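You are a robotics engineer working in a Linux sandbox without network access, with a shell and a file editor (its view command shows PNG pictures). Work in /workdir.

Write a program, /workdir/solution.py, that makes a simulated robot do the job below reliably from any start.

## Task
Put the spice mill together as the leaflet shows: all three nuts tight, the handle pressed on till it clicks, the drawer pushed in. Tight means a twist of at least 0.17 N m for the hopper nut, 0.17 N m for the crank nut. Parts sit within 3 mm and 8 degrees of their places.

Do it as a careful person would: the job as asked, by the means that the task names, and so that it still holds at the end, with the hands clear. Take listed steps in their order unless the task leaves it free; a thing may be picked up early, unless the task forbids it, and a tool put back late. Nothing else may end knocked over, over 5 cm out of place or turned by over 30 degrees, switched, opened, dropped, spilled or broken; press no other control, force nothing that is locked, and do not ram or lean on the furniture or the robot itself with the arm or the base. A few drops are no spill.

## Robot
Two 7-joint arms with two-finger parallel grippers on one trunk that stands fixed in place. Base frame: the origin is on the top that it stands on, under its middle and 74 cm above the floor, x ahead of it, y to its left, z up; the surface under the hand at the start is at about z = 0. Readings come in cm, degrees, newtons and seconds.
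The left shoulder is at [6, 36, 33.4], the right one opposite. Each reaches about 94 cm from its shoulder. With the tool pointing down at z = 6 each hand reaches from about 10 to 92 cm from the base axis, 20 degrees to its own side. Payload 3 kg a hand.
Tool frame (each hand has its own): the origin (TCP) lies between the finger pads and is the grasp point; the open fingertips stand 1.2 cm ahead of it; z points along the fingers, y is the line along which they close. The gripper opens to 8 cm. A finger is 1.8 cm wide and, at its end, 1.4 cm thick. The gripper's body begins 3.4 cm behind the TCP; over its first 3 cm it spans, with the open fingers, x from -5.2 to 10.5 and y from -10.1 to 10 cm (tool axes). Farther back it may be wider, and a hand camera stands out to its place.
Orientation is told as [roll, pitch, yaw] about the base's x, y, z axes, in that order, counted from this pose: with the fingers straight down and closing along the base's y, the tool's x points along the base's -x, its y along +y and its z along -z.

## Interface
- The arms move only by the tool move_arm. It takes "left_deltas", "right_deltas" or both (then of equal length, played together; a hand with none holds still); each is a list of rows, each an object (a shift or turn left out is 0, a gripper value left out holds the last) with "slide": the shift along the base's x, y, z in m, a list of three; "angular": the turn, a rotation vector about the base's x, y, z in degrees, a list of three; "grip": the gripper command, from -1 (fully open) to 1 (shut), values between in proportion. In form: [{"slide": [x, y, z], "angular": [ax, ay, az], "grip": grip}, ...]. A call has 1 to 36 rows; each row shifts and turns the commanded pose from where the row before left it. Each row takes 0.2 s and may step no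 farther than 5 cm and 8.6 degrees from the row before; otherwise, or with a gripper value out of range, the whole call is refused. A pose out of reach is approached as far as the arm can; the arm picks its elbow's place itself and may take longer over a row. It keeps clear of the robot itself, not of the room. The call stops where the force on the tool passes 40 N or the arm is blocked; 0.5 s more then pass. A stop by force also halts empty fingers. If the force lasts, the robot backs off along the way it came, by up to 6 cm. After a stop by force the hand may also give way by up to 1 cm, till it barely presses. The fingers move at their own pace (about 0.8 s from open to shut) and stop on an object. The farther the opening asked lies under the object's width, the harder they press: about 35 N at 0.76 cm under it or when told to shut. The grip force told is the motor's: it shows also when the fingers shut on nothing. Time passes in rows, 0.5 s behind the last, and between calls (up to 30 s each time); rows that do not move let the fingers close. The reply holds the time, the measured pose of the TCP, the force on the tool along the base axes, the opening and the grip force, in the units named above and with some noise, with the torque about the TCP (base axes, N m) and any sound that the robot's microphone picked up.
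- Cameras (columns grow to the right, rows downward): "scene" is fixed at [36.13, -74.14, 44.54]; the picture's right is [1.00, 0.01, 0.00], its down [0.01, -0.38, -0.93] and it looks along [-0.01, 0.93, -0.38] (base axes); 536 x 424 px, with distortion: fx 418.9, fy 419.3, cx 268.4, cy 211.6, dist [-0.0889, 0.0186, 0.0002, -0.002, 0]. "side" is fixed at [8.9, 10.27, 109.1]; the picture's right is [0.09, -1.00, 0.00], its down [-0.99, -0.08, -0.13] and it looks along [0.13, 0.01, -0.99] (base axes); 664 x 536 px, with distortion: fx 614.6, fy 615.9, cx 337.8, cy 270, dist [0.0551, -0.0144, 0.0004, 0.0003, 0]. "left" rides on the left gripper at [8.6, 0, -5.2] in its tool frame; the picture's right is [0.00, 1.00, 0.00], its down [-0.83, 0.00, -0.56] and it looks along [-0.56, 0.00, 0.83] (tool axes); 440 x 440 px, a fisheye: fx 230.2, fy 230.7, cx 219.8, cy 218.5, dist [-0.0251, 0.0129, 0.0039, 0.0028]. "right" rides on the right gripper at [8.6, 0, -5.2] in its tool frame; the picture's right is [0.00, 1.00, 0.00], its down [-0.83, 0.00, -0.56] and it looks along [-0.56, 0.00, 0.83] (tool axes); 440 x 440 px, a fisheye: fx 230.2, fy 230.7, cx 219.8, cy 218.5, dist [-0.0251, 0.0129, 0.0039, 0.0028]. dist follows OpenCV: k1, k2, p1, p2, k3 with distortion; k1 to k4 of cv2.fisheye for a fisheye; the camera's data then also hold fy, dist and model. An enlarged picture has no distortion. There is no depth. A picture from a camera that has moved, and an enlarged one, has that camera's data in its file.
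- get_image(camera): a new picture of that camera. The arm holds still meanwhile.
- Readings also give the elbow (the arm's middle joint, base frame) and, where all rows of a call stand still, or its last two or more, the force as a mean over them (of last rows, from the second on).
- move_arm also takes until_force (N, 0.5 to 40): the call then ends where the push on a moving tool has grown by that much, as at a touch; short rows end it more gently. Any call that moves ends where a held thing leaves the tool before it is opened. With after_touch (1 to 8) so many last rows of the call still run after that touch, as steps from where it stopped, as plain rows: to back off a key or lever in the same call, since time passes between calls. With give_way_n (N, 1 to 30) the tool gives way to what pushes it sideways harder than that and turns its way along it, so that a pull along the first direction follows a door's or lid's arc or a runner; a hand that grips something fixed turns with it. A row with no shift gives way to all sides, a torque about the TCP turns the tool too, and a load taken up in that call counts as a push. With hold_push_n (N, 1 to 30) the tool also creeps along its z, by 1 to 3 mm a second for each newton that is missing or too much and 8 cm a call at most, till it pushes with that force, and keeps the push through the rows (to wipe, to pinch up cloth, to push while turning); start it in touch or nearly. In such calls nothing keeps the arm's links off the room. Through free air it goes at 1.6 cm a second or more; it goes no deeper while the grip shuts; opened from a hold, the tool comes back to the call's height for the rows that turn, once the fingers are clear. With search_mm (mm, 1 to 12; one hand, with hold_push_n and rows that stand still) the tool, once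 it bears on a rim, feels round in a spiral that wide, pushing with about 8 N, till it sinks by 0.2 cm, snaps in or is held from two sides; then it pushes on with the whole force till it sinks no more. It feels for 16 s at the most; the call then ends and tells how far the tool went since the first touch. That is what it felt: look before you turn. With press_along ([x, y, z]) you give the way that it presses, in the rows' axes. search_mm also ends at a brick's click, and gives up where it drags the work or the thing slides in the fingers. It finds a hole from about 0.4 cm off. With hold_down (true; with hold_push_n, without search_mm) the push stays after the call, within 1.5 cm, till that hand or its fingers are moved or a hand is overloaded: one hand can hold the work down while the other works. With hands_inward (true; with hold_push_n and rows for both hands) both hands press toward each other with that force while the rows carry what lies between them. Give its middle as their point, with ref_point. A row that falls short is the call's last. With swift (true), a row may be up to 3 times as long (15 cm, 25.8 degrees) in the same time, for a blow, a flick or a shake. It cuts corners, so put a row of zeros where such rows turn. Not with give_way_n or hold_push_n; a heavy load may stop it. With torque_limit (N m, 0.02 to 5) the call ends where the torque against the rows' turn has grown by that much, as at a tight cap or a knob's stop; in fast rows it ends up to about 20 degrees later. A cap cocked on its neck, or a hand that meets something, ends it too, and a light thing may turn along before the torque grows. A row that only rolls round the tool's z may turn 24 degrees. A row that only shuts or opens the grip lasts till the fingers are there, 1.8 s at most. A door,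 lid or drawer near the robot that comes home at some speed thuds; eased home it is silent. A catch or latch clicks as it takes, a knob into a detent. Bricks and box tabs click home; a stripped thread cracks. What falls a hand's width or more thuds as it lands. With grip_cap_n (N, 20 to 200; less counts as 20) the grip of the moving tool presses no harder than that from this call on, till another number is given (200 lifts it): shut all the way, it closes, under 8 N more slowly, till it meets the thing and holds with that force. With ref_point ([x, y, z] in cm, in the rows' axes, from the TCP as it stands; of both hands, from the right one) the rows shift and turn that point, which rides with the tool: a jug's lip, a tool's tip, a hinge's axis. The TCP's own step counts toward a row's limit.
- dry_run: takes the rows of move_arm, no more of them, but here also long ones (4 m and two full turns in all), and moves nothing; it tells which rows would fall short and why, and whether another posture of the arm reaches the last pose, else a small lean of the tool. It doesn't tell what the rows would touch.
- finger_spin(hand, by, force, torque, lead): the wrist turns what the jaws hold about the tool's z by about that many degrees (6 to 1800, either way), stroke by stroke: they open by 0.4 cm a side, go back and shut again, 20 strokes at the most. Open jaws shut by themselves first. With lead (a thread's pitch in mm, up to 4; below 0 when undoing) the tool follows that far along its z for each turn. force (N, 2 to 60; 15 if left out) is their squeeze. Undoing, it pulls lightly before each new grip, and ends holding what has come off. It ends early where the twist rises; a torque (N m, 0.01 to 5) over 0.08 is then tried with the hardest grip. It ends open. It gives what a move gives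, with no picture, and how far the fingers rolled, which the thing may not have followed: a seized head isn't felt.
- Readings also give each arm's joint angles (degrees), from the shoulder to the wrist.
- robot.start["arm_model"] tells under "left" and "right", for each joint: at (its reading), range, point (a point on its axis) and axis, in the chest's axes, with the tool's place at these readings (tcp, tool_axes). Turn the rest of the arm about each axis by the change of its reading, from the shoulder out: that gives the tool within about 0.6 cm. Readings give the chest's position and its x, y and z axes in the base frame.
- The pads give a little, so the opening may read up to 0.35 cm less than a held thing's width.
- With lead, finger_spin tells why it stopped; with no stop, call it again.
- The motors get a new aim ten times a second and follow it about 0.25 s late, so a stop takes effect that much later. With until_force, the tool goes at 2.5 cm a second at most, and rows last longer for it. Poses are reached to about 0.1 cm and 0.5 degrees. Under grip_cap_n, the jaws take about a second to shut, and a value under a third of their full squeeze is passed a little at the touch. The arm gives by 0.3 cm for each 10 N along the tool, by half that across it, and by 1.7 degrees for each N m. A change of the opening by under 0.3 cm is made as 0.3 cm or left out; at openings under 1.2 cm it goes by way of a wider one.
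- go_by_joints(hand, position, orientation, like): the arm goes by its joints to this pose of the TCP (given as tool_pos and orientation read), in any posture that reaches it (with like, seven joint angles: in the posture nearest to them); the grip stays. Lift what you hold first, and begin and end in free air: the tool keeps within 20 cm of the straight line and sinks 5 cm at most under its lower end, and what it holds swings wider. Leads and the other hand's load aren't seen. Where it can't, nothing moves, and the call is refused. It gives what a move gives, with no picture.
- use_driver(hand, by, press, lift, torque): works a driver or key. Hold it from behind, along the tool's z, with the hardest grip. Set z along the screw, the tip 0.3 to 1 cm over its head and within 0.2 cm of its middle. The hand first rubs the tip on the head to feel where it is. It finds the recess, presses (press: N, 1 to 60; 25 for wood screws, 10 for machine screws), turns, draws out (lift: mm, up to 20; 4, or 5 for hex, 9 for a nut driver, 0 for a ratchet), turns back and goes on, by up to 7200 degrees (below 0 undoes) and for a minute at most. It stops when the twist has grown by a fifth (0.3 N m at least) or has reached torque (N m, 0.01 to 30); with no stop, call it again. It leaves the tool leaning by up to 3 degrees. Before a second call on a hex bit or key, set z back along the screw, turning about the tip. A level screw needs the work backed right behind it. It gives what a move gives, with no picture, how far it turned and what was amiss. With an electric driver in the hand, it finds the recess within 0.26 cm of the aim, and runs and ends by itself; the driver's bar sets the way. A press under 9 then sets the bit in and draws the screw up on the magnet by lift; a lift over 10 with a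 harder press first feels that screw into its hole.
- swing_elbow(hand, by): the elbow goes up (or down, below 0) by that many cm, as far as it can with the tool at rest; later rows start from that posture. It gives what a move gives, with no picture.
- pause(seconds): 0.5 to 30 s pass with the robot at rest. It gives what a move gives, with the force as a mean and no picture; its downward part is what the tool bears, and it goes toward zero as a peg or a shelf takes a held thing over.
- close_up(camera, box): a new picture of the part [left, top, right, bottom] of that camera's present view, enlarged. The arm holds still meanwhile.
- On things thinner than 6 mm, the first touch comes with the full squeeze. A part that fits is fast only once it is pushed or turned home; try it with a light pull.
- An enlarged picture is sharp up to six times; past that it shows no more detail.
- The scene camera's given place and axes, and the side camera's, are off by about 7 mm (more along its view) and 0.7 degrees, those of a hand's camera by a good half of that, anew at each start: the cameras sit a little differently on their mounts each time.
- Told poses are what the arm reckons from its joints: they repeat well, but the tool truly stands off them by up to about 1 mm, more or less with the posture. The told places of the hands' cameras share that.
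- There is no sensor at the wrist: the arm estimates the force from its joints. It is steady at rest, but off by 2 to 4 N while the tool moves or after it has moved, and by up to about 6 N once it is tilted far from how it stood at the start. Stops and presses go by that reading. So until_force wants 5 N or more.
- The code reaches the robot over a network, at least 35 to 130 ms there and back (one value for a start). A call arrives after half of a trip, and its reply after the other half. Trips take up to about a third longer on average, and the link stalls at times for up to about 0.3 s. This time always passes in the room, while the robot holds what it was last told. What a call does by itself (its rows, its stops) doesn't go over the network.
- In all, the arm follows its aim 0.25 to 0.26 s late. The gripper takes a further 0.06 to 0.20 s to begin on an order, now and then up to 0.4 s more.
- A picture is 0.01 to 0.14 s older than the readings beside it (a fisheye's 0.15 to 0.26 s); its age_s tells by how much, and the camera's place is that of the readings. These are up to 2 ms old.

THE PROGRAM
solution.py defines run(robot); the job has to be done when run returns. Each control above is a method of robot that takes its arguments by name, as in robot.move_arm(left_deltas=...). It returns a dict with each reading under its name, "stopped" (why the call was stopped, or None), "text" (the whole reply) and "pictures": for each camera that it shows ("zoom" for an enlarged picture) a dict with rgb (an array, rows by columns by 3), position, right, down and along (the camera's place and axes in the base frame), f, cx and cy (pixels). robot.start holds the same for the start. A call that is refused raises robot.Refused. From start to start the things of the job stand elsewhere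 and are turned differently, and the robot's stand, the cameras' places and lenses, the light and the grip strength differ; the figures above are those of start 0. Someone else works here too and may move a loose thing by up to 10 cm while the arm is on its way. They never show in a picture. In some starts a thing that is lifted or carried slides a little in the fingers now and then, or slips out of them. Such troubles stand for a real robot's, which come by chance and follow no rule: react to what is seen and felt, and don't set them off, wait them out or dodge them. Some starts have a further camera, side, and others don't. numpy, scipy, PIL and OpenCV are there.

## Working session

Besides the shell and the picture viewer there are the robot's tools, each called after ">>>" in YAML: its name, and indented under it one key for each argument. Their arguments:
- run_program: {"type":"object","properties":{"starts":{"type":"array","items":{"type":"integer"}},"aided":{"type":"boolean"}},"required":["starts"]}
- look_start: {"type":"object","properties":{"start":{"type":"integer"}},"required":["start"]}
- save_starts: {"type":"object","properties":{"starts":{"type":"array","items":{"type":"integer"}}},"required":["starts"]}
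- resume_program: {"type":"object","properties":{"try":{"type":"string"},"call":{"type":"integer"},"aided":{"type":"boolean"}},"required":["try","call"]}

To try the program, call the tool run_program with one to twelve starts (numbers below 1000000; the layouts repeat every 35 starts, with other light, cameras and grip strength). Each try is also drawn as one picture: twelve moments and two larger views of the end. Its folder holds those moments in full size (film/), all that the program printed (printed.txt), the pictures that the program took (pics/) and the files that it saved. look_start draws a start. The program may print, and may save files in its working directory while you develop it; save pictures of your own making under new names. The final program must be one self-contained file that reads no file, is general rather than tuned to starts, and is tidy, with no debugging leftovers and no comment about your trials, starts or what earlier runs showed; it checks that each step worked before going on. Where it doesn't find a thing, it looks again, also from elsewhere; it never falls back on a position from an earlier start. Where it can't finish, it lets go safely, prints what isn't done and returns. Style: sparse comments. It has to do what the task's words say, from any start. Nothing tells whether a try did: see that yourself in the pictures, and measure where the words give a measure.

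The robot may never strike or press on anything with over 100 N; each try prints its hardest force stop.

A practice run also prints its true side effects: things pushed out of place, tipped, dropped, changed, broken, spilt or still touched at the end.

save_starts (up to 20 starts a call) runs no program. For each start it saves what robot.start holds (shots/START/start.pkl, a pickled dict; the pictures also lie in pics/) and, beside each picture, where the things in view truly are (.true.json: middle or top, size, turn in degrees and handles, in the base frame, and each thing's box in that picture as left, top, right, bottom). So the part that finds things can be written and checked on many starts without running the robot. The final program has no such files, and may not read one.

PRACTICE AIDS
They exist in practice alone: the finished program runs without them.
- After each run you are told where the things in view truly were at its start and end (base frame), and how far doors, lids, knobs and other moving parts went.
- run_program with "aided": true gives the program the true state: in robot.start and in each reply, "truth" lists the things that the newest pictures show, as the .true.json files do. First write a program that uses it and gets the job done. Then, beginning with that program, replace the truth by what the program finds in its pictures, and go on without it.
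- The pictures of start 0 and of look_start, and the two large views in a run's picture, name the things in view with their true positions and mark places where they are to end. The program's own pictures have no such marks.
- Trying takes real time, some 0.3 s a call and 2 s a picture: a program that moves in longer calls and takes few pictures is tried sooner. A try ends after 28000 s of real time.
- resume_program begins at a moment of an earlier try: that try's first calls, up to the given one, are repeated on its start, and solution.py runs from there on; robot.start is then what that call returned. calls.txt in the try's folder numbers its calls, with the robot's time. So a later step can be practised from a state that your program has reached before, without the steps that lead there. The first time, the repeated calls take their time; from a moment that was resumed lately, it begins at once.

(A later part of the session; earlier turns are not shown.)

```bash
cd /workdir; cat src/a_geom.py src/b_arm.py; cat tools/fake.py
```

```text
"""Assembles the spice mill with two arms. Lengths are in cm, angles in degrees."""
import collections
import contextlib
import copy
import functools
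import itertools

import cv2
import numpy as np
from scipy.spatial.transform import Rotation

X, Y, Z = np.eye(3)
DOWN = np.diag([-1.0, 1.0, -1.0, 1.0])
HANDS = ('left', 'right')


class Failed(Exception):
    """A step did not work out."""


# ---------------------------------------------------------------- geometry

def best(scored):
    return scored[0]


def norm(v):
    return np.linalg.norm(v, axis=-1)


def unit(v):
    return v / (norm(v)[..., None] + 1e-12)


def wrap(angle, period=360):
    return (angle + period / 2) % period - period / 2


def about(axis, angle):
    """Rotation matrices about the coordinate axis 0, 1 or 2."""
    a = np.radians(angle)
    j, k = (axis + 1) % 3, (axis + 2) % 3
    R = np.zeros(np.shape(a) + (3, 3))
    R[..., axis, axis] = 1
    R[..., j, j] = R[..., k, k] = np.cos(a)
    R[..., k, j] = np.sin(a)
    R[..., j, k] = -np.sin(a)
    return R


def frame(p, R):
    T = np.eye(4)
    T[:3, :3], T[:3, 3] = R, p
    return T


def at(x=0.0, y=0.0, z=0.0, yaw=0.0, pitch=0.0, roll=0.0):
    return frame((x, y, z), about(2, yaw) @ about(1, pitch) @ about(0, roll))


def inv(T):
    return frame(-T[:3, 3] @ T[:3, :3], T[:3, :3].T)


def apply(T, points):
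    return np.asarray(points, float) @ T[:3, :3].T + T[:3, 3]


def shifted(T, by):
    return frame(T[:3, 3] + by, T[:3, :3])


def turn(vector):
    return Rotation.from_rotvec(vector, degrees=True).as_matrix()


def turn_between(A, B):
    return Rotation.from_matrix(B[:3, :3] @ A[:3, :3].T).as_rotvec(degrees=True)


def alike(A, B, shift, angle):
    return norm((A - B)[:3, 3]) < shift and norm(turn_between(A, B)) < angle


def angle_between(a, b):
    return np.degrees(np.arctan2(norm(np.cross(a, b)), np.dot(a, b)))


def heading(v):
    return np.degrees(np.arctan2(v[1], v[0]))


def yaw_of(T):
    return heading(T[:3, 0])


def blend(A, B, s):
    return frame(A[:3, 3] + s * (B[:3, 3] - A[:3, 3]), turn(s * turn_between(A, B)) @ A[:3, :3])


# ---------------------------------------------------------------- arm model

LINKS = np.array([[0, 0, 0], [0, 0, 0], [0, 0, 0], [8.25, 0, 31.6], [-8.25, 0, 38.4], [0, 0, 0], [-8.8, 0, 20.7]])


def bead(a, b, radius, count):
    return [(*p, radius) for p in np.linspace(a, b, count)]


# Spheres (x, y, z, radius) in the frame of each joint; the last frame is the tool's.
LINK_SPHERES = {
    0: bead((0, -6, 0), (0, 6, 0), 6.8, 3),
    2: bead((0, 0, 9), (0, 0, 22), 6.5, 3),
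    3: bead((0, -5.5, 0), (0, 5.5, 0), 6.8, 3) + bead((-8.25, 0, 8), (-8.25, 0, 16), 6.5, 2),
    4: bead((0, 0, -16), (0, 0, -8), 7.0, 2) + bead((0, -6, 0), (0, 6, 0), 5.4, 4),
    6: bead((0, 0, -24.5), (0, 0, -14), 5.0, 3) + bead((0, -6, -12.5), (0, 6, -12.5), 3.6, 2)
    + bead((0, -7.3, -8.2), (0, 7.3, -8.2), 3.4, 6) + bead((0, -8.4, -5.3), (0, 8.4, -5.3), 2.3, 11)
    + [(x, y, -4.3, 0.9) for x in (-0.9, 0.9) for y in (-9.2, -6.5, 6.5, 9.2)]
    + [(-4.2, 0, -5.3, 1.3), (-3.0, 0, -7.8, 2.4), (5.5, 0, -8.2, 1.6), (9.2, -0.5, -6.6, 1.6), (9.2, 0.5, -6.6, 1.6)],
}
OWNER = np.concatenate([[link] * len(spheres) for link, spheres in LINK_SPHERES.items()])
LINK_RADII = np.concatenate([np.array(spheres)[:, 3] for spheres in LINK_SPHERES.values()])


def finger_spheres(width):
    shape = [(-0.4, 0.7, 0.6, 0.7), (0.4, 0.7, 0.6, 0.7), (0, 0.9, -0.6, 1.0), (0, 1.5, -2.2, 1.3)]
    return np.array([(x, side * (width / 2 + y), z, r) for side in (-1, 1) for x, y, z, r in shape])


class Kinematics:
    def __init__(self, model, chest):
        self.shoulder = chest + model['point'][0]
        limit = np.array([125, 100, 115, 176, 142, 155, 166])[:, None]
        self.range = np.clip(np.array(model['range'], float), -limit, limit)
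        self.sign = np.where(np.arange(7) % 2, 1.0, np.sign(model['axis'][0][2]))

    def frames(self, q):
        b = np.asarray(q, float) * self.sign
        p, R, out = self.shoulder + np.zeros(b.shape[:-1] + (3,)), np.eye(3), []
        for i in range(7):
            p = p + R @ LINKS[i]
            R = R @ about(2 - i % 2, b[..., i])
            out.append((p, R))
        return out

    def tool(self, q):
        return frame(*self.frames(q)[-1])

    def slack(self, q):
        return np.minimum(q - self.range[:, 0], self.range[:, 1] - q)

    def postures(self, T, step=3.0):
        """All joint angles that put the tool at T, sampled along the last joint."""
        last = np.arange(*self.range[6], step) * self.sign[6]
        b7 = np.tile(last, 4)
        wrist_side, shoulder_side = np.repeat([[1, 1, -1, -1], [1, -1, 1, -1]], len(last), axis=1)
        R6 = T[:3, :3] @ about(2, -b7)
        wrist = T[:3, 3] - self.shoulder - R6 @ LINKS[6]
        upper, fore = norm(LINKS[3]), norm(LINKS[4])
        with np.errstate(invalid='ignore'):
            b4 = np.degrees(np.arccos((norm(wrist) ** 2 - upper ** 2 - fore ** 2) / (2 * upper * fore)))
            b4 += angle_between(LINKS[3], LINKS[4])
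            v4 = about(1, -b4) @ LINKS[3] + LINKS[4]
            v6 = np.einsum('nji,nj->ni', R6, wrist)
            sin5 = -v6[:, 1] / v4[:, 0]
            cos5 = wrist_side * np.sqrt(1 - sin5 ** 2)
        b5 = np.degrees(np.arctan2(sin5, cos5))
        b6 = np.degrees(np.arctan2(v4[:, 0] * cos5, v4[:, 2]) - np.arctan2(v6[:, 0], v6[:, 2]))
        b6 = wrap(b6 - 70) + 70
        R3 = R6 @ about(1, -b6) @ about(2, -b5) @ about(1, -b4) * shoulder_side[:, None, None]
        b1 = np.degrees(np.arctan2(R3[:, 1, 2], R3[:, 0, 2]))
        b2 = shoulder_side * np.degrees(np.arccos(np.clip(R3[:, 2, 2] * shoulder_side, -1, 1)))
        b3 = np.degrees(np.arctan2(R3[:, 2, 1], -R3[:, 2, 0]))
        q = np.c_[b1, b2, b3, b4, b5, b6, b7] * self.sign
        return q[(self.slack(q) > 2).all(1)]

    def awkwardness(self, q):
        near_limit = np.maximum(0, 1 - self.slack(q) / [20, 20, 20, 10, 20, 15, 20]) ** 2
        stretched = np.maximum(0, 65 - q[..., 3]) / 25
        twisted = (q[..., 0] / 90) ** 4 + (q[..., 2] / 70) ** 2 + (q[..., 4] / 110) ** 2
        return twisted + 2 * near_limit.sum(-1) + stretched ** 2

    def spheres(self, q, extra):
        """Centres and radii that cover the arm, with extra spheres riding on the tool."""
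        frames = self.frames(np.atleast_2d(q))
        centres = []
        for link, spheres in (*LINK_SPHERES.items(), (6, extra)):
            p, R = frames[link]
            centres.append(p[:, None] + np.asarray(spheres)[:, :3] @ R.transpose(0, 2, 1))
        return np.concatenate(centres, 1), np.r_[LINK_RADII, extra[:, 3]]


def block(T, half, rounding=0.0):
    """A box about T with rounded upright edges; a cylinder where the rounding is its half width."""
    return T, np.array(half, float), rounding


def block_distance(blk, points):
    T, half, rounding = blk
    d = np.abs((points - T[:3, 3]) @ T[:3, :3]) - half
    dx, dy = d[..., 0] + rounding, d[..., 1] + rounding
    flat = np.hypot(np.maximum(dx, 0), np.maximum(dy, 0)) + np.minimum(np.maximum(dx, dy), 0) - rounding
    return np.hypot(np.maximum(flat, 0), np.maximum(d[..., 2], 0)) + np.minimum(np.maximum(flat, d[..., 2]), 0)


def gap(blocks, points):
    return min(block_distance(blk, points).min() for blk in blocks)


def stand_blocks(shoulders):
    blocks = [block(at(z=5), (5.8, 5.8, 5), 5.8), block(at(-2.5, 0, 11.3), (11, 3.2, 2.2)),
              block(at(-12.8, 0, 48, pitch=-19.5), (2.5, 2.5, 40), 2.5)]
    for x, y, _ in shoulders:
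        blocks += [block(at(x, y, 14), (6.5, 6.5, 14), 6.5), block(at(x - 4, y, 7.5), (11.9, 9.8, 7.5), 8)]
    return blocks


def margin_blocks(shoulders):
    """Where the robot itself lets no link go, though fingers may."""
    pole = block(at(-12.8, 0, 48, pitch=-19.5), (4.5, 4.5, 40), 4.5)
    return [pole] + [block(at(x - 2, y, 9), (11.9, 9.8, 9), 7) for x, y, _ in shoulders]


class Room:
    """What one arm has to keep clear of, and the search for postures and paths in it."""

    def __init__(self, arm, extra, blocks, other, cell):
        self.arm, self.extra, self.blocks, self.other = arm, extra, blocks, other
        self.stand, self.margins, self.squeeze = cell.stand, cell.margins, cell.squeeze

    def clearance(self, q):
        c, r = self.arm.spheres(q, self.extra)
        owner = np.r_[OWNER, [7] * len(self.extra)]
        clear = np.min([block_distance(blk, c) for blk in self.blocks], 0) + self.squeeze * (owner == 6)
        clear = np.minimum(clear, c[..., 2] + 9 * (owner == 7)) - r - 1.5 * (owner < 6)
        far, near = owner >= 3, owner <= 2
        for blocks, some in ((self.stand, far), (self.margins, far & (owner < 7))):
            away = np.min([block_distance(blk, c[:, some]) for blk in blocks], 0)
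            clear[:, some] = np.minimum(clear[:, some], away - r[some] - 0.3)
        wrist = (owner >= 4) & (np.arange(len(r)) > np.argmax(owner == 4) + 1)
        own = norm(c[:, wrist, None] - c[:, None, near]) - r[wrist, None] - r[near]
        oc, orad = self.other
        square = (c ** 2).sum(-1)[..., None] + (oc ** 2).sum(-1) - 2 * c @ oc.T
        keep_off = np.where(np.arange(len(orad)) < len(LINK_SPHERES[0]), 3.0, 1.0)
        other = np.sqrt(np.maximum(square, 0)) - r[:, None] - orad - keep_off
        return np.minimum(clear.min(1), np.minimum(own.min((1, 2)), other.min((1, 2))))

    def follow(self, poses, start=None, roomy=1.5):
        """Best continuous postures through these tool poses as (cost, postures), or None."""
        steps = [poses[0]]
        for A, B in zip(poses, poses[1:]):
            count = int(max(norm(B[:3, 3] - A[:3, 3]) / 3, norm(turn_between(A, B)) / 15)) + 1
            steps += [blend(A, B, (i + 1) / count) for i in range(count)]
        chain = self.arm.postures(steps[0], 6.0) if start is None else np.array([start])
        chain = chain[np.argsort(self.arm.awkwardness(chain))[:40], None]
        for T in steps[1:]:
            options = self.arm.postures(T)
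            if not len(options) or not len(chain):
                return None
            jump = norm(chain[:, -1, None] - options)
            chain = np.concatenate([chain, options[jump.argmin(1), None]], 1)[jump.min(1) < 32]
        if not len(chain):
            return None
        cost = self.arm.awkwardness(chain).max(1)
        order = np.argsort(cost)
        for pick in (order[:3], order[3::2]):
            if len(pick):
                clear = self.clearance(chain[pick].reshape(-1, 7)).reshape(len(pick), -1).min(1)
                total = np.where(clear > 0, cost[pick] + 2 * np.maximum(0, 1 - clear / roomy) ** 2, np.inf)
                if np.isfinite(total.min()):
                    return total.min(), chain[pick[total.argmin()]]
        return None

    def path(self, start, goal):
        """Joint waypoints from start to goal."""
        for margin in (2.0, 1.0, 0.4) if self.clearance(goal) > -1.3 else ():
            points = self.path_with(start, goal, margin)
            if points:
                return points
        raise Failed('no free path')

    def path_with(self, start, goal, margin):
        ends = np.minimum(self.clearance(np.array([start, goal])) - 0.15, margin)

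        def free(a, b):
            q = np.linspace(a, b, int(np.abs(b - a) @ [1, 1, 0.8, 0.8, 0.4, 0.4, 0.2] / 2) + 2)
            need = np.minimum(ends[0] + margin / 50 * norm(q - start), ends[1] + margin / 50 * norm(q - goal))
            need = np.minimum(need, margin)
            return all((self.clearance(q[s]) >= need[s]).all() for s in (slice(None, None, 7), slice(None)))

        if free(start, goal):
            return [goal]
        raised = [self.raised(q) for q in (start, goal)]
        for a, b in sorted(itertools.product(*raised), key=lambda ab: norm(ab[0] - start) + norm(ab[1] - goal)):
            if free(start, a) and free(b, goal) and free(a, b):
                return self.shortened([start, a, b, goal], free)
        return self.shortened(self.grow(start, goal, raised, free), free)

    def raised(self, q):
        T, out = self.arm.tool(q), [q]
        outward = unit((T[:3, 3] - self.arm.shoulder) * (1, 1, 0))
        for by in (6 * Z, 14 * Z, 24 * Z, 8 * Z + 10 * outward):
            options = self.arm.postures(shifted(T, by))
            if len(options):
                out.append(options[norm(options - q).argmin()])
        return out

    def grow(self, start, goal, raised, free):
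        """Two random trees that grow toward each other."""
        rng = np.random.default_rng(0)
        trees = [[(root, None)] + [(q, 0) for q in more[1:] if free(root, q)]
                 for root, more in zip((start, goal), raised)]

        def extend(tree, aim, steps):
            index = norm(np.array([q for q, _ in tree]) - aim).argmin()
            for _ in range(steps):
                q = tree[index][0]
                new = q + (aim - q) * min(1, 30 / (norm(aim - q) + 1e-9))
                if not free(q, new):
                    break
                tree.append((new, index))
                index = len(tree) - 1
                if norm(new - aim) < 1e-6:
                    break
            return index

        def branch(tree, index):
            return [] if index is None else [tree[index][0]] + branch(tree, tree[index][1])

        for i in range(500):
            aim = start + rng.uniform() * (goal - start) + rng.normal(0, 20 + i / 10, 7)
            aim = np.clip(aim, self.arm.range[:, 0] + 6, np.minimum(self.arm.range[:, 1] - 6, 168))
            aim[5] = min(aim[5], 130)
            a, b = i % 2, 1 - i % 2
            tips = {a: extend(trees[a], aim, 2)}
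            tips[b] = extend(trees[b], trees[a][tips[a]][0], 20)
            if norm(trees[0][tips[0]][0] - trees[1][tips[1]][0]) < 1e-6:
                return branch(trees[0], tips[0])[::-1] + branch(trees[1], tips[1])[1:]
        return []

    @staticmethod
    def shortened(points, free):
        out, i = [], 0
        while i < len(points) - 1:
            i = next(j for j in range(len(points) - 1, i, -1) if j == i + 1 or free(points[i], points[j]))
            out.append(points[i])
        return out

"""kinematic dry run of the whole job with perfect perception"""
from lib import *
import lib,time,traceback
G=lib.__dict__
class Fake(Stub):
    def move_arm(s,**k):
        h=next(h for h in s.c.hands if h.name+'_deltas' in k); T=h.pose; q=h.q; st=s.c.state
        for r in k[h.name+'_deltas']:
            if 'grip' in r:
                w=(1-r['grip'])*4; st[h.name+'_width']=max(w,s.hold) if w<.01 else w
            if 'slide' in r or 'angular' in r:
                T=frame(T[:3,3]+100*np.array(r.get('slide',(0,0,0))),turn(r.get('angular',(0,0,0)))@T[:3,:3])
                o=h.arm.postures(T)
                if not len(o): s.notes.append('noIK'); continue
                q=o[norm(o-q).argmin()]
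        setq(h,q); st['stopped']='touch' if k.get('until_force')==11 else None; st['text']='heard: snap' if 'hold_push_n' in k else ''; return st
    def go_by_joints(s,hand,like,**k):
        h=next(h for h in s.c.hands if h.name==hand); s.deg+=np.abs(h.q-like).max(); setq(h,np.array(like)); s.c.state['stopped']=None; s.c.state['text']=''; return s.c.state
def dry(s,verbose=False,steps=None):
    r=Fake(s); r.hold=0; r.deg=0; r.notes=[]; c=Cell(r); r.c=c; c.state=dict(c.state); c.parts=true_parts(TRUTH[str(s%35)])
    for h in c.hands: setq(h,h.home)
    DBG['save']=False; out=[]
    def lg(*a):
        if verbose and a[0] in('room','fit plan','shift','stop','push','closed','STEP'): print('  ',*a)
        if a[0]=='shift': out.append('shift:'+a[1])
        if a[0]=='squeeze': out.append('squeeze')
        if a[0]=='push': out.append('push:'+a[1])
        if a[0]=='aside': out.append('aside:'+a[1])
        if a[0]=='room': out.append(f'room{a[1:]}'.replace('.0','').replace(' ',''))
        if a[0]=='fit plan' and a[3]>4: out.append(f'{a[1]}~{a[3]}')
    take0=G.setdefault('take0',G['take'])
    def take(p,m):
        r.hold=m.width
        try: take0(p,m)
        finally: r.hold=0
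    def mc(h):
        k=c.parts['crank']; k.seat=at(z=CRANK_FOOT,yaw=0 if DBG.get('tight') else yaw_of(k.seat)); c.place(c.case,c.case.pose); return 0
    def rd(h,*a): DBG['tight']=c.parts['crank nut'].seat is not None; return True
    DBG['tight']=False
    G.update(log=lg,find_again=lambda c:0,take=take,sight=lambda *a:1,inspect=lambda h:1,offset_along=lambda *a:0,check_seat=lambda *a:.6,watch=lambda c:0,measure_square=lambda h:0,measure_crank=mc,run_down=rd,brief=lambda *a:'',dbg_call=lambda *a:0)
    t0=time.time()
    try:
        if 'prepare' in G: G['prepare'](c)
        for title,name,step in STEPS[:steps]:
            t=time.time(); lg('STEP',title); step(c,c.parts[name])
            if time.time()-t>25: out.append(f'slow:{name}:{time.time()-t:.0f}')
        clear_away(c); res='ok'
    except Failed as e:
        res=f'FAIL {title}: {e}'
        if verbose: traceback.print_exc(limit=-4)
    print(s,res,out,set(r.notes) or '',f'{time.time()-t0:.0f}s {r.deg:.0f}deg',flush=True)
    return c
if __name__=='__main__':
    v='-v' in sys.argv
    for s in [int(a) for a in sys.argv[1:] if a.isdigit()]: dry(s,v,1 if '-1' in sys.argv else None)
```

```bash
cd /workdir; grep -h -A1 -E "^.{0,12}lowered" runs/07[01]_*/log.txt | grep -B1 felt | cut -c1-170 | head -70; cat tools/dbg.py | head -120
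```

```text
# ---- debugging (not in the final build)
import pickle, time, warnings
warnings.filterwarnings('ignore',message='Gimbal')
np.set_printoptions(suppress=True,linewidth=200)
DBG=dict(n=0,cell=None,save=True)
def fmt(T): return f"{T[:3,3].round(2)} ypr{(Rotation.from_matrix(T[:3,:3]).as_euler('ZYX',degrees=True).round(1)+0)}"
def log(*a):
    c=DBG['cell']; print(f"[{c.state['time_s'] if c else 0:.0f}s #{getattr(c,'ncalls',0)}]",*a,file=open('log.txt','a'))
def overlay(v,items,screens=(),scale=1.0):
    g=np.clip(np.log(.5)/np.log(np.clip(np.median(v.rgb)/255,.05,.9)),.55,1.2)
    im=cv2.resize((255*(v.rgb[:,:,::-1]/255.)**g).astype(np.uint8),None,fx=scale,fy=scale,interpolation=cv2.INTER_CUBIC)
    for (mesh,T),col in zip(items,itertools.cycle([(255,255,0),(255,0,255),(0,255,0)])):
        p,_=traced(v,mesh,T,screens,130)
        for u in (v.project(apply(T,p))+.5)*scale-.5: cv2.circle(im,tuple((u*16).round().astype(int)),12,col,-1,cv2.LINE_AA,4)
    return im
def dbg(name,v,items=(),screens=(),**more):
    if not DBG['save']: return
    DBG['n']+=1; name=f"d{DBG['n']:03d}_{name.replace(' ','_')}"
    cv2.imwrite(name+'.png',overlay(v,items,screens))
    d=dict(rgb=v.rgb,told=v.told,mount=v.mount,focal=v.focal,centre=v.centre,lens=v.lens,dist=v.dist,poses=[T for _,T in items],**more)
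    pickle.dump(d,open(name+'.pkl','wb'))
def mkview(d,mount=None):
    T=d['told']; return View(dict(rgb=d['rgb'],position=T[:3,3],right=T[:3,0],down=T[:3,1],along=T[:3,2],f=d['focal'][0],fy=d['focal'][1],cx=d['centre'][0],cy=d['centre'][1],model=d.get('lens'),dist=d.get('dist')),d.get('mount',np.eye(4)) if mount is None else mount)
def brief(r,h):
    t=[l for l in r['text'].splitlines() if not l.startswith(('left_','right_','chest','time_s','stops so far')) and 'joints allow' not in l]
    return f"pos{r[h+'_tool_pos']} o{r[h+'_orientation']} F{r[h+'_force']} M{r[h+'_moment']} w{r[h+'_width']} g{r[h+'_grip_force']}"
TRUE={'spice mill case':(CASE,at()),'mill hopper':(HOPPER,at()),'burr spindle':(SPINDLE,at(z=.8)),'spindle holder':(HOLDER,at()),'burr ring':(RING,at()),'spindle collar':(COLLAR,at()),'hopper nut':(NUT,at()),'crank nut':(CAP,at()),'crank handle':(HANDLE,at(-1.75,0,1.4,pitch=94)),'mill crank':(CRANK,at(-3.58)),'mill drawer':(DRAWER,at(0,-3.3)),'mill leaflet':(LEAFLET,at(0,-9.6))}
def true_parts(things):
    P={}
    for t in things:
        k,o=TRUE[t['name']]; n=k.name if k.name not in P else k.name+' 2'
        P[n]=Part(k,at(*t['centre'][:2],0,t['yaw'])@o)
    if 'holder' not in P and 'spindle' in P: P['holder']=Part(HOLDER,P['spindle'].pose@at(z=-.8))
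    return P
def dbg_call(cell,control,arguments,reply):
    DBG['cell']=cell; cell.ncalls=getattr(cell,'ncalls',0)+1
    if 'left_tool_pos' in reply:
        t=[l for l in reply['text'].splitlines() if not l.startswith(('left_','right_','chest','time_s','stops so far')) and 'joints allow' not in l]
        if t: log(control,'says',t)
    true_things(cell)
    if 'truth' in reply: DBG['truth']=reply['truth']['things'] if isinstance(reply['truth'],dict) else reply['truth']; moved(cell,DBG['truth'])
def watch(c):
    if 'truth' in DBG and DBG.get('watch',True): c.call('get_image',camera='scene')
def moved(c,things):
    for t in things:
        k=TRUE.get(t['name'],(0,))[0]; ps=[p for p in c.parts.values() if p.kind is k and p.pose is not None]
        if not ps or any(h.held in ps for h in c.hands) or (t['centre'][2]>5.5 and k not in(SPINDLE,LEAFLET)) or any(p.seat is not None for p in ps if k is not NUT): continue
        d=min(norm((p.middle if k is not LEAFLET else apply(p.pose,(0,9.6,13.3)))[:2]-t['centre'][:2]) for p in ps); key=(t['name'],round(d/3))
        if d>1.6 and key not in DBG.setdefault('seen',set()):
            DBG['seen'].add(key); log('MOVED',t['name'],round(d,1),t['centre'],t['yaw'],t['tilt'],[h.pose[:3,3].round().tolist() for h in c.hands])
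def tlog(c,*parts):
    """true places in the case frame (aided runs)"""
    if 'truth' not in DBG: return
    c.call('get_image',camera='scene'); th=DBG['truth']
    cs=[t for t in th if t['name']=='spice mill case']
    for t in th:
        if any(TRUE.get(t['name'],(0,))[0] is p.kind and norm(p.middle-t['centre'])<6 for p in parts):
            C=at(*cs[0]['centre'][:2],0,cs[0]['yaw']) if cs else c.case.pose
            log('  TRUE',t['name'],'rel',apply(inv(C),t['centre']).round(2),'yaw',round(wrap(t['yaw']-yaw_of(C))),'tilt',t['tilt'],t['foot_top_z'])
KINDS={k.name:k for k in (CASE,HOLDER,SPINDLE,RING,HOPPER,NUT,COLLAR,CRANK,CAP,HANDLE,DRAWER,LEAFLET)}
def checkpoint(c,name):
    if not DBG['save']: return
    c.call('pause',seconds=.5); c.model=getattr(c,'model',None) or {k:c.robot.start[k] for k in('arm_model','chest position')}
    d=dict(model=c.model,lenses={n:dict(rgb=np.zeros((2,2,3),np.uint8),size=v.size,told=v.told,focal=v.focal,centre=v.centre,lens=v.lens,dist=v.dist) for n,v in c.lenses.items()},
           parts={n:(p.kind.name,p.pose,p.seat) for n,p in c.parts.items()},ncalls=c.ncalls,
           hands=[(h.mount,h.home,next((n for n,p in c.parts.items() if p is h.held),None),h.grasp,h.span) for h in c.hands])
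    pickle.dump(d,open(f'ck_{name}.pkl','wb')); log('CHECKPOINT',name)
def make_cell(robot):
    if RESUME is None:
        c=Cell(robot); c.model={k:robot.start[k] for k in('arm_model','chest position')}; return c
    import base64; d=pickle.loads(base64.b64decode(RESUME))
    robot.start.update(d['model']); robot.start['pictures']={}
    c=Cell(robot); c.model=d['model']; c.ncalls=d['ncalls']
    for n,l in d['lenses'].items(): c.lenses[n]=mkview(l); c.lenses[n].size=l['size']
    for n,(k,pose,seat) in d['parts'].items(): c.parts[n]=Part(KINDS[k],pose); c.parts[n].seat=seat
    if c.parts['hopper'].seat is not None: c.case.mesh=MILL.mesh
    for p in c.parts.values():
        if p.kind in(NUT,CAP) and p.seat is not None: p.to_turn=0
    for h,(h.mount,h.home,held,h.grasp,h.span) in zip(c.hands,d['hands']): h.held=c.parts.get(held)
    return c
def layout_truth(robot):
    th=robot.start['truth']; th=th['things'] if isinstance(th,dict) else th
    def d(L): return sum(min(norm(np.array(t['centre'])-u['centre']) for u in L if u['name']==t['name']) for t in th if t['name'] in TRUE and 'holder' not in t['name'])
    k=min(LAYOUTS,key=lambda k:d(LAYOUTS[k])); log('layout',k,round(d(LAYOUTS[k]),1)); return LAYOUTS[k]
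LAYOUTS=None
RESUME=None
def true_things(c):
    if not hasattr(c,'things'):
        c.things=layout_truth(c.robot) if 'truth' in c.robot.start and LAYOUTS else []
    return c.things
def dbg_found(o,part,view,first,score,pose):
    if pose is None: return
    c=o.hand.cell; k=part.kind; ok=o.suits(k,pose) if k not in(LEAFLET,) else None
    ps=[p for p in true_parts(true_things(c)).values() if p.kind is k]; err=''
    if ps:
        p=min(ps,key=lambda p:norm(p.middle-apply(pose,k.middle))); d=norm(p.middle-apply(pose,k.middle))
        a=abs(wrap(yaw_of(pose)-yaw_of(p.pose),k.period)) if k.period else angle_between(pose[:3,2],p.pose[:3,2])
        err=f"{'RIGHT' if d<1.5 else 'FALSE'} off {d:.1f} turned {a:.0f}"
    log('found',k.name,round(first,2),round(score,2),ok,np.round(DBG.get('shares',0),2),err,pose[:2,3].round())
    dbg('far '+k.name,view,[(k.mesh,pose)],o.hand.screens,kind=k.name,tool=o.hand.pose,w=o.hand.width,err=err,score=score)
def dbg_survey(c):
    c.model={k:c.robot.start[k] for k in('arm_model','chest position')}
    T=true_parts(true_things(c)); out=[]
    for n,p in c.parts.items():
        ts=[t for t in T.values() if t.kind is p.kind]
        if not ts: continue
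        t=min(ts,key=lambda t:norm(t.middle-p.middle)); k=p.kind; d=norm(t.middle-p.middle)
        a=abs(wrap(yaw_of(t.pose)-yaw_of(p.pose),k.period)) if k.period else angle_between(t.pose[:3,2],p.pose[:3,2])
        if d>.4 or a>5: out.append(f'{n} {d:.1f} {a:.0f}')
    log('SURVEY',out); checkpoint(c,'cal')
def dbg_held(part):
    ts=[t for t in DBG.get('truth',()) if TRUE.get(t['name'],(0,))[0] is part.kind]
    if not ts: return ''
    t=min(ts,key=lambda t:norm(part.middle-t['centre']))
    return f"err {norm(part.middle-t['centre']):.1f} tilt {t['tilt']}/{angle_between(part.pose[:3,2],Z):.0f}"
def ylog(c,nut):
    if 'truth' not in DBG: return
    for cam in ('scene','left','right'):
        c.call('get_image',camera=cam); th=DBG['truth']
```

```bash
cd /workdir; for d in runs/062_* runs/070_* runs/071_*; do awk -v D=$(basename $d) '/STEP/{s=$0; sub(/.*STEP /,"",s)} / lowered /{l=$0} / felt /{ sub(/pos\[.*\] F/," F",l); x=$0; sub(/pos\[.*\] F/," F",x); sub(/ M\[.*/,"",l); sub(/ M\[.*/,"",x); print D, s, "|", l, "|", x}' $d/log.txt; done | cut -c1-220 | head -60
```

```text
062_start105 first hopper nut tight | [282s #231] lowered [-0.03 -0.02  0.71]  F[-1.6, 0.0, -1.1] | [289s #232] felt [-0.   -0.06  0.04]  F[-2.3, -0.2, 0.4]
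062_start106 second hopper nut tight | [616s #458] lowered [-0.02 -0.01  0.67]  F[1.1, 3.1, 1.0] | [622s #459] felt [-0.06  0.    0.07]  F[0.2, 0.1, 0.6]
062_start108 hopper on the case | [421s #300] lowered [0.05 0.02 0.59]  F[1.5, -0.8, -4.1] | [426s #301] felt [0.09 0.12 0.61]  F[2.5, -1.7, -2.5]
062_start108 hopper on the case | [421s #300] lowered [0.05 0.02 0.59]  F[1.5, -0.8, -4.1] | [438s #302] felt [0.08 0.1  0.49]  F[0.3, -0.9, -0.6]
062_start108 hopper on the case | [479s #334] lowered [ 0.02 -0.08  1.83]  F[-0.9, -1.8, -2.2] | [486s #335] felt [ 0.06  0.19 -0.1 ]  F[1.2, -0.3, -3.7]
062_start108 second hopper nut tight | [784s #547] lowered [-0.01  0.    0.71]  F[-0.2, -1.3, -0.6] | [790s #548] felt [-0.03 -0.03  0.03]  F[-0.3, -2.2, 0.3]
062_start120 second hopper nut tight | [740s #507] lowered [ 0.05 -0.    0.67]  F[1.1, 0.6, 0.9] | [746s #508] felt [-0.03 -0.05  0.03]  F[3.2, 1.1, 3.3]
062_start120 collar on the spindle | [974s #657] lowered [ 0.01 -0.04  1.96]  F[-0.1, 2.0, 2.1] | [978s #658] felt [-0.08  0.09  0.21]  F[0.9, 1.0, 2.7]
062_start131 hopper on the case | [304s #226] lowered [-0.04 -0.04  1.88]  F[0.7, 0.9, -2.3] | [308s #227] felt [0.04 0.15 0.01]  F[0.3, 0.9, -3.6]
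062_start131 first hopper nut tight | [347s #268] lowered [-0.   -0.01  0.76]  F[0.4, -1.3, -1.6] | [350s #269] felt [ 0.01 -0.07  0.08]  F[-0.3, 0.3, -1.6]
062_start131 crank nut tight | [1035s #757] lowered [0.01 0.   0.42]  F[0.5, 0.1, 3.6] | [1042s #758] felt [ 0.17  0.02 -0.09]  F[1.4, -1.7, 2.0]
062_start136 first hopper nut tight | [235s #194] lowered [0.   0.01 0.67]  F[-0.9, -0.3, 0.4] | [240s #195] felt [-0.03 -0.05  0.03]  F[-1.1, -1.4, 1.2]
062_start136 second hopper nut tight | [541s #402] lowered [-0.   -0.06  0.71]  F[0.8, 1.3, 0.1] | [543s #403] felt [-0.01  0.02  0.04]  F[2.3, -0.7, 0.5]
062_start137 collar on the spindle | [710s #514] lowered [ 0.02 -0.05  1.87]  F[-0.1, 0.3, 1.2] | [716s #515] felt [0.03 0.18 0.19]  F[-0.8, -0.3, 1.3]
070_start142 collar on the spindle | [1059s #742] lowered [ 0.01 -0.05  1.22]  F[0.9, 2.2, 0.9] | [1065s #743] felt [-0.11  0.13  0.17]  F[1.5, 1.0, 3.0]
070_start156 burr ring in its pocket | [234s #153] lowered [ 0.01 -0.01  0.66]  F[-1.9, -1.2, -1.1] | [237s #154] felt [ 0.06  0.02 -0.31]  F[-2.9, -0.4, -0.9]
070_start156 first hopper nut tight | [423s #286] lowered [ 0.06 -0.04  0.65]  F[-0.6, 2.4, -1.6] | [429s #287] felt [0.02 0.02 0.  ]  F[-0.2, 1.8, 1.0]
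070_start164 second hopper nut tight | [700s #495] lowered [0.   0.07 0.75]  F[-1.9, -3.2, -0.9] | [703s #496] felt [-0.02 -0.09  0.09]  F[-0.1, -1.9, 1.9]
070_start168 crank nut tight | [1110s #833] lowered [-0.01 -0.03  0.31]  F[-0.1, 1.3, -0.4] | [1115s #834] felt [-0.22  0.1  -0.08]  F[1.1, 0.8, -0.9]
070_start170 hopper on the case | [356s #240] lowered [-0.03  0.05  1.81]  F[-0.4, -1.4, -1.4] | [363s #241] felt [-0.18  0.05  0.  ]  F[-1.7, -0.6, -2.0]
071_start186 burr ring in its pocket | [414s #221] lowered [-0.02 -0.01  0.62]  F[0.7, 0.3, -0.6] | [423s #222] felt [ 0.03  0.16 -0.35]  F[0.1, 1.0, 1.1]
071_start186 first hopper nut tight | [557s #329] lowered [ 0.01 -0.01  0.67]  F[-0.6, 2.2, -0.5] | [561s #330] felt [ 0.01 -0.    0.06]  F[-1.0, 1.5, 0.0]
071_start200 hopper on the case | [459s #304] lowered [0.   0.07 1.76]  F[0.3, -0.1, -0.5] | [463s #305] felt [-0.07  0.13 -0.06]  F[0.7, 0.6, -0.7]
071_start200 crank on the square | [1053s #727] lowered [ 0.   -0.04  0.6 ]  F[0.3, 1.8, -2.6] | [1070s #728] felt [-0.16 -0.14  0.43]  F[1.8, 0.7, 4.3]
071_start200 crank on the square | [1053s #727] lowered [ 0.   -0.04  0.6 ]  F[0.3, 1.8, -2.6] | [1075s #729] felt [-0.1  -0.08  0.44]  F[-1.7, -0.7, -1.2]
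071_start203 crank nut tight | [842s #634] lowered [0.02 0.03 0.51]  F[-0.4, -1.1, 0.7] | [851s #635] felt [ 0.1  -0.24  0.01]  F[0.5, -1.0, -0.7]
071_start211 hopper on the case | [413s #263] lowered [ 0.02 -0.06  1.87]  F[1.0, 0.5, -2.0] | [418s #264] felt [ 0.15  0.01 -0.07]  F[0.8, 0.7, -3.3]
071_start211 first hopper nut tight | [458s #295] lowered [ 0.02 -0.05  0.62]  F[-0.8, 0.1, -0.6] | [464s #296] felt [ 0.05 -0.02 -0.03]  F[-0.6, 0.2, 0.4]
071_start211 second hopper nut tight | [951s #672] lowered [-0.03  0.01  0.67]  F[-1.5, 1.1, -1.0] | [957s #673] felt [-0.06  0.03  0.01]  F[-1.7, -0.1, -0.1]
071_start212 spindle in its bearing | [238s #154] lowered [-0.02  0.04  0.71]  F[-0.3, 1.1, -0.4] | [256s #155] felt [ 0.06 -0.14 -0.14]  F[-3.2, 5.7, 7.1]
071_start212 second hopper nut tight | [678s #450] lowered [ 0.02 -0.    0.68]  F[-0.1, 1.0, -0.1] | [696s #451] felt [-0.28 -0.4   0.02]  F[-2.4, 9.9, 8.4]
071_start213 hopper on the case | [394s #278] lowered [0.1  0.06 1.74]  F[0.7, 0.7, -1.4] | [397s #279] felt [ 0.17  0.15 -0.01]  F[0.4, -1.1, -1.2]
071_start213 second hopper nut tight | [737s #521] lowered [-0.    0.    0.75]  F[-1.2, -0.8, 2.2] | [743s #522] felt [-0.02 -0.04  0.06]  F[-1.9, 0.2, 2.8]
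071_start213 crank on the square | [1090s #769] lowered [ 0.02 -0.04  0.52]  F[-0.1, 0.0, -2.4] | [1107s #770] felt [ 0.22  0.01 -0.11]  F[-4.1, -1.6, 5.9]
071_start213 crank nut tight | [1143s #802] lowered [-0.03 -0.11  0.48]  F[-1.4, 0.4, -0.7] | [1146s #803] felt [ 0.15 -0.05 -0.05]  F[-1.3, 0.8, 0.6]
071_start224 hopper on the case | [224s #188] lowered [ 0.   -0.1   1.76]  F[-0.6, -2.2, -1.7] | [228s #189] felt [-0.09 -0.13 -0.13]  F[1.4, -3.1, 3.7]
071_start230 crank on the square | [1143s #875] lowered [0.05 0.01 0.47]  F[-1.6, 1.2, -0.8] | [1159s #876] felt [ 0.13 -0.1  -0.13]  F[-2.0, 0.2, -1.2]
```

```bash
cd /workdir; for d in runs/062_* runs/070_* runs/071_*; do awk -v D=$(basename $d) '/STEP/{s=($0 ~ /drawer/)} s&&/ pecked /{n++; last=$0} s&&/fit plan/{g=g" "$7" "$NF} s&&/FAILED/{f++} END{sub(/pos\[.*/,"",last); print D, n, f+0, g, last}' $d/log.txt; done | cut -c1-170; ls /tmp/*.py; sed -n 1,60p /tmp/t.py
```

```text
062_start105 4 0  0.78 0.] [1362s #1007] pecked [-0.    0.11 -0.1 ] -0.11 
062_start106 2 0  2.22 0.] [1626s #1166] pecked [ 0.  -0.  -0.1] -0.13 
062_start108 5 0  0.99 0.] [1618s #1152] pecked [ 0.05  0.21 -0.1 ] -0.15 
062_start116 2 0  3.14 0.] [1730s #1150] pecked [ 0.  -0.  -0.1] -0.16 
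062_start120 1 0  1.17 0.] [1502s #1016] pecked [0. 0. 0.] -0.18 
062_start127 1 0  1.73 0.] [1879s #1199] pecked [0. 0. 0.] -0.2 
062_start131 1 0  1.44 0.] [1456s #1041] pecked [0. 0. 0.] -0.16 
062_start134 2 6  2.18 0.] 2.17 0.] 2.52 0.] 2.97 0.] 3.32 0.] 3.76 0.] 3.22 0.] [1940s #1329] pecked [-0.  -0.  -0.1] -0.18 
062_start136 2 0  0.93 0.] [1394s #996] pecked [ 0.  -0.  -0.1] -0.19 
062_start137 7 0  2.21 0.] [1270s #922] pecked [ 0.32  0.09 -0.1 ] -0.18 
070_start142 5 0  2.93 0.] [1787s #1205] pecked [-0.09  0.2  -0.1 ] -0.14 
070_start152 1 0  2.49 0.] [1315s #945] pecked [0. 0. 0.] -0.07 
070_start156  0  0.48 0.] 
070_start157 2 0  1.3 0.] [1350s #964] pecked [-0.   0.  -0.1] -0.1 
070_start164 16 1  1.09 0.] 0.8 0.] [1652s #1179] pecked [0. 0. 0.] -0.13 
070_start165  0  
070_start168 1 0  1.56 0.] [1675s #1217] pecked [0. 0. 0.] -0.22 
070_start170 1 3  2.52 0.] 1.64 0.] 1.91 0.] 2.31 0.] [1730s #1203] pecked [0. 0. 0.] -0.05 
070_start174 4 0  1.47 0.] [1760s #1266] pecked [ 0.1  -0.04 -0.1 ] -0.07 
070_start197 1 0  1.74 0.] [1420s #1006] pecked [0. 0. 0.] -0.21 
071_start186 1 0  1.23 0.] [1659s #1121] pecked [0. 0. 0.] -0.2 
071_start200 3 0  3.02 0.] [1634s #1127] pecked [-0.02  0.11 -0.1 ] -0.21 
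071_start201 3 0  1.46 0.] [1445s #996] pecked [ 0.   -0.11 -0.1 ] -0.18 
071_start203 2 0  1.66 0.] [1345s #980] pecked [-0.  -0.  -0.1] -0.12 
071_start204 1 0  2.99 0.] [1312s #932] pecked [0. 0. 0.] -0.3 
071_start205 1 0  2.62 0.] [1500s #1053] pecked [0. 0. 0.] -0.03 
071_start209 91 6  1.12 0.] 1.78 0.] 2.19 0.] 2.58 0.] 3.01 0.] 3.38 0.] 0.98 0.] [2509s #1866] pecked [0. 0. 0.] 0.01 
071_start211 1 0  1.55 0.] [1870s #1308] pecked [0. 0. 0.] -0.01 
071_start212  0  
071_start213 1 0  0.99 0.] [1646s #1134] pecked [0. 0. 0.] -0.11 
071_start224 5 1  2.55 0.] 2.96 0.] [1687s #1268] pecked [-0.01  0.11 -0.1 ] -0.11 
071_start230 1 0  1.07 0.] [1688s #1233] pecked [0. 0. 0.] -0.23 
/tmp/dr.py
/tmp/e.py
/tmp/e1.py
/tmp/final.py
/tmp/s.py
/tmp/t.py
/tmp/t1.py
/tmp/t2.py
from lib import *
import re
tries=[(0,0)]+[(x,z) for z in(-.1,-.35) for x in(0,.11,-.11,.22,-.22,.33,-.33)]
rows=[]
for f in sorted(glob.glob('../runs/06[12]*/log.txt')+glob.glob('../runs/07*/log.txt')):
    L=open(f).read(); D=os.path.dirname(f)
    if 'STEP drawer' not in L: continue
    dumps=sorted(glob.glob(D+'/d*_held_drawer.pkl'),key=lambda s:int(re.findall(r'/d(\d+)_',s)[0]))
    pos=[m.start() for m in re.finditer('inspect drawer',L)]
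    if len(pos)!=len(dumps): print('skip',f); continue
    for m in re.finditer(r'fit plan drawer (\w+) ([\d.]+) ([\d.]+) \[(.*?)\] ypr\[(.*?)\]',L):
        seg=L[m.end():].split('fit plan')[0]
        if 'pecked' not in seg: continue
        first=m.end()+seg.index('pecked'); k=max(i for i,p in enumerate(pos) if p<first)
        n=seg.count('pecked'); out=[]
        for kk in (k-1,k):
            d=pickle.load(open(dumps[kk],'rb')); v=mkview(d); T=d['before']; tool=d['tool']
            sc,P=refine([v],DRAWER.mesh,T,(.15,.15,.15,1,1,3),.25,[(gripper_mesh(d['w']),tool)],T[:3,:3],apply(inv(T),tool[:3,3]))
            e=apply(inv(T)@P,(0,9.48,1.7))-(0,9.48,1.7); out+=[round(e[0],2)]
        y=np.array(m[5].split(),float)
        rows.append((m[3],int(y[0]),int(y[1]),D[8:],m[1][0],'n',n,'x',tries[n-1][0] if n<15 else None,'meas',*out,'z',round(e[2],2),'yaw',round(yaw_of(inv(T)@P),1),round(sc,2)))
for r in sorted(rows,key=lambda r:r[:4]): print(*r)
```

```bash
cd /workdir; for r in 062_start134 070_start170 071_start224; do echo == $r; sed -n '/STEP drawer/,$p' runs/$r/log.txt | grep -E "FAILED|fit plan|slid|shift" | cut -c1-150; done; cd tools; OMP_NUM_THREADS=1 PYTHONPATH=.:$PYTHONPATH python3 /tmp/t.py
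```

```text
== 062_start134
[1524s #1056] fit plan drawer right 2.18 0.4 [4.03 2.12 2.6 ] ypr[-90.  30.   0.]
[1552s #1073] FAILED the right hand did not get there: out of reach
[1589s #1097] fit plan drawer right 2.17 0.4 [4.03 2.12 2.6 ] ypr[-90.  30.   0.]
[1610s #1113] FAILED the right hand did not get there: out of reach
[1651s #1142] fit plan drawer right 2.52 0.4 [4.03 2.12 2.6 ] ypr[-90.  30.   0.]
[1680s #1158] FAILED the right hand did not get there: out of reach
[1712s #1180] fit plan drawer right 2.97 0.4 [4.03 2.12 2.6 ] ypr[-90.  30.   0.]
[1733s #1194] FAILED the right hand did not get there: out of reach
[1765s #1217] fit plan drawer right 3.32 0.4 [4.03 2.13 2.6 ] ypr[-90.  30.   0.]
[1791s #1232] FAILED the right hand did not get there: out of reach
[1823s #1254] fit plan drawer right 3.76 0.4 [4.03 2.12 2.6 ] ypr[-90.  30.   0.]
[1851s #1269] FAILED the right hand did not get there: out of reach
[1882s #1291] fit plan drawer right 3.22 1.74 [ 0.   -2.15  1.7 ] ypr[90.  0.  0.]
[1943s #1331] slid [-0.03 -0.03 -0.02] pos[21.84, 13.59, 2.58] o[-0.1, 0.0, -32.6] F[0.8, -0.2, 0.8] M[-0.04, 0.09, 0.0] w1.67 g30.9
== 070_start170
[1525s #1045] fit plan drawer right 2.52 1.74 [ 0.   -2.24  1.69] ypr[-90.  15.   0.]
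[1551s #1064] FAILED the drawer slipped out of the fingers
[1568s #1078] fit plan drawer right 1.64 1.74 [ 0.   -2.24  1.69] ypr[-90.  15.   0.]
[1599s #1101] FAILED the drawer has shifted in the fingers
[1624s #1122] fit plan drawer right 1.91 1.74 [-0.   -2.24  1.69] ypr[-90.  15.   0.]
[1658s #1149] FAILED the drawer has shifted in the fingers
[1685s #1166] fit plan drawer right 2.31 1.74 [ 0.   -2.24  1.69] ypr[-90.  15.   0.]
[1733s #1205] slid [-0.04  0.09  0.11] pos[30.65, 22.13, 2.75] o[0.0, 15.2, 74.2] F[-0.5, -0.3, -0.1] M[0.07, 0.01, 0.12] w1.67 g25.5
== 071_start224
[1494s #1121] shift drawer right 2.93 [ 42.13 -22.88   2.63] ypr[44.3 20.   0. ] [ 37.32 -28.     0.  ] ypr[90.  0.  0.]
[1524s #1140] fit plan drawer left 2.55 0.4 [4.03 2.12 2.6 ] ypr[-90.  30.   0.]
[1583s #1185] slid [-0.95 -0.08  0.02] pos[25.18, -5.09, 3.62] o[-0.1, 29.9, -174.0] F[-1.9, -1.0, -2.5] M[0.31, -0.41, 0.34] w0.36 g35.2
[1583s #1185] FAILED the drawer does not go in
[1618s #1207] fit plan drawer left 2.96 0.4 [4.03 2.12 2.6 ] ypr[-90.  30.   0.]
[1690s #1270] slid [-0.03 -0.05  0.05] pos[26.05, -4.94, 3.58] o[0.1, 30.1, -174.3] F[-1.4, -3.1, -1.7] M[0.28, -0.11, 0.66] w0.36 g35.2
0.4 -90 30 061_start76 l n 1 x 0 meas -0.02 -0.08 z -0.06 yaw -0.0 0.65
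0.4 -90 30 061_start78 r n 1 x 0 meas 0.04 -0.03 z -0.04 yaw 0.1 0.66
0.4 -90 30 062_start120 r n 1 x 0 meas -0.03 -0.07 z -0.01 yaw 0.2 0.76
0.4 -90 30 070_start174 r n 4 x -0.11 meas 0.05 0.04 z -0.07 yaw -0.2 0.71
0.4 -90 30 071_start224 l n 1 x 0 meas 0.02 0.05 z -0.08 yaw -0.1 0.7
0.4 -90 30 071_start224 l n 4 x -0.11 meas 0.03 0.08 z -0.07 yaw -0.1 0.67
0.4 90 -15 071_start200 r n 3 x 0.11 meas -0.08 -0.06 z 0.05 yaw 0.2 0.63
1.74 -90 15 061_start80 l n 15 x None meas 0.23 0.18 z -0.03 yaw -0.8 0.63
1.74 -90 15 061_start80 r n 3 x 0.11 meas -0.02 0.04 z -0.01 yaw 0.2 0.64
1.74 -90 15 061_start84 l n 1 x 0 meas 0.03 0.03 z -0.09 yaw -0.1 0.59
1.74 -90 15 061_start90 r n 1 x 0 meas -0.0 -0.03 z -0.06 yaw 0.0 0.66
1.74 -90 15 061_start91 r n 6 x -0.22 meas 0.08 0.07 z -0.02 yaw -0.5 0.58
1.74 -90 15 062_start106 l n 2 x 0 meas 0.17 0.0 z -0.09 yaw 0.0 0.62
1.74 -90 15 062_start108 l n 5 x 0.22 meas -0.02 -0.11 z -0.02 yaw 0.1 0.64
1.74 -90 15 062_start127 r n 1 x 0 meas -0.08 -0.05 z -0.01 yaw 0.3 0.6
1.74 -90 15 070_start142 l n 5 x 0.22 meas -0.13 -0.17 z -0.02 yaw 0.6 0.7
1.74 -90 15 070_start152 l n 1 x 0 meas 0.01 0.02 z -0.14 yaw 0.2 0.61
1.74 -90 15 070_start164 l n 15 x None meas -0.11 -0.1 z -0.11 yaw 0.6 0.67
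1.74 -90 15 070_start164 r n 1 x 0 meas 0.02 0.02 z -0.07 yaw -0.2 0.64
1.74 -90 15 070_start168 r n 1 x 0 meas -0.0 0.0 z -0.06 yaw -0.3 0.59
1.74 -90 15 070_start170 r n 1 x 0 meas -0.05 -0.06 z -0.01 yaw 0.1 0.64
1.74 -90 15 070_start197 r n 1 x 0 meas 0.03 0.03 z -0.1 yaw -0.0 0.58
1.74 -90 15 071_start203 r n 2 x 0 meas 0.14 0.11 z 0.01 yaw -0.5 0.62
1.74 -90 15 071_start205 r n 1 x 0 meas 0.07 0.07 z -0.06 yaw -0.5 0.59
1.74 -90 15 071_start209 r n 15 x None meas 0.24 0.22 z -0.15 yaw -0.8 0.61
1.74 -90 15 071_start209 r n 15 x None meas 0.14 0.17 z -0.1 yaw -0.6 0.59
1.74 -90 15 071_start209 r n 15 x None meas 0.11 0.09 z -0.05 yaw -0.2 0.61
1.74 -90 15 071_start209 r n 15 x None meas 0.11 0.1 z -0.02 yaw -0.2 0.6
1.74 -90 15 071_start209 r n 15 x None meas 0.16 0.19 z -0.1 yaw -0.6 0.6
1.74 -90 15 071_start209 r n 15 x None meas 0.1 0.15 z -0.1 yaw -0.4 0.58
1.74 -90 15 071_start213 l n 1 x 0 meas 0.04 0.04 z -0.1 yaw -0.4 0.6
1.74 -90 15 071_start230 r n 1 x 0 meas 0.16 0.12 z -0.06 yaw -0.7 0.61
1.74 -90 30 061_start13 l n 1 x 0 meas -0.1 0.01 z -0.13 yaw -0.0 0.59
1.74 -90 45 062_start137 r n 7 x 0.33 meas -0.16 -0.13 z -0.18 yaw -0.0 0.7
1.74 -90 45 071_start209 r n 1 x 0 meas 0.03 -0.01 z -0.14 yaw 0.2 0.69
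1.74 90 0 061_start79 l n 1 x 0 meas -0.09 -0.1 z -0.04 yaw 0.4 0.57
1.74 90 0 061_start88 r n 1 x 0 meas 0.05 0.02 z -0.01 yaw -0.1 0.59
1.74 90 0 061_start89 r n 3 x 0.11 meas -0.07 -0.11 z -0.08 yaw 0.5 0.47
1.74 90 0 062_start105 r n 4 x -0.11 meas 0.09 0.11 z -0.01 yaw -0.3 0.52
1.74 90 0 062_start116 l n 2 x 0 meas 0.14 0.13 z -0.07 yaw -0.5 0.56
1.74 90 0 062_start131 r n 1 x 0 meas -0.07 -0.09 z 0.1 yaw 0.3 0.59
1.74 90 0 062_start134 r n 2 x 0 meas -0.09 -0.09 z 0.02 yaw 0.3 0.55
1.74 90 0 062_start136 l n 2 x 0 meas 0.03 0.03 z -0.05 yaw -0.0 0.61
1.74 90 0 070_start157 l n 2 x 0 meas -0.07 -0.04 z 0.07 yaw 0.3 0.63
1.74 90 0 071_start186 l n 1 x 0 meas 0.03 -0.06 z 0.1 yaw 0.4 0.62
1.74 90 0 071_start201 r n 3 x 0.11 meas -0.34 -0.28 z -0.11 yaw 1.2 0.58
1.74 90 0 071_start204 r n 1 x 0 meas -0.0 0.01 z 0.12 yaw -0.4 0.63
1.74 90 0 071_start211 l n 1 x 0 meas -0.11 0.01 z -0.08 yaw -0.0 0.54
```

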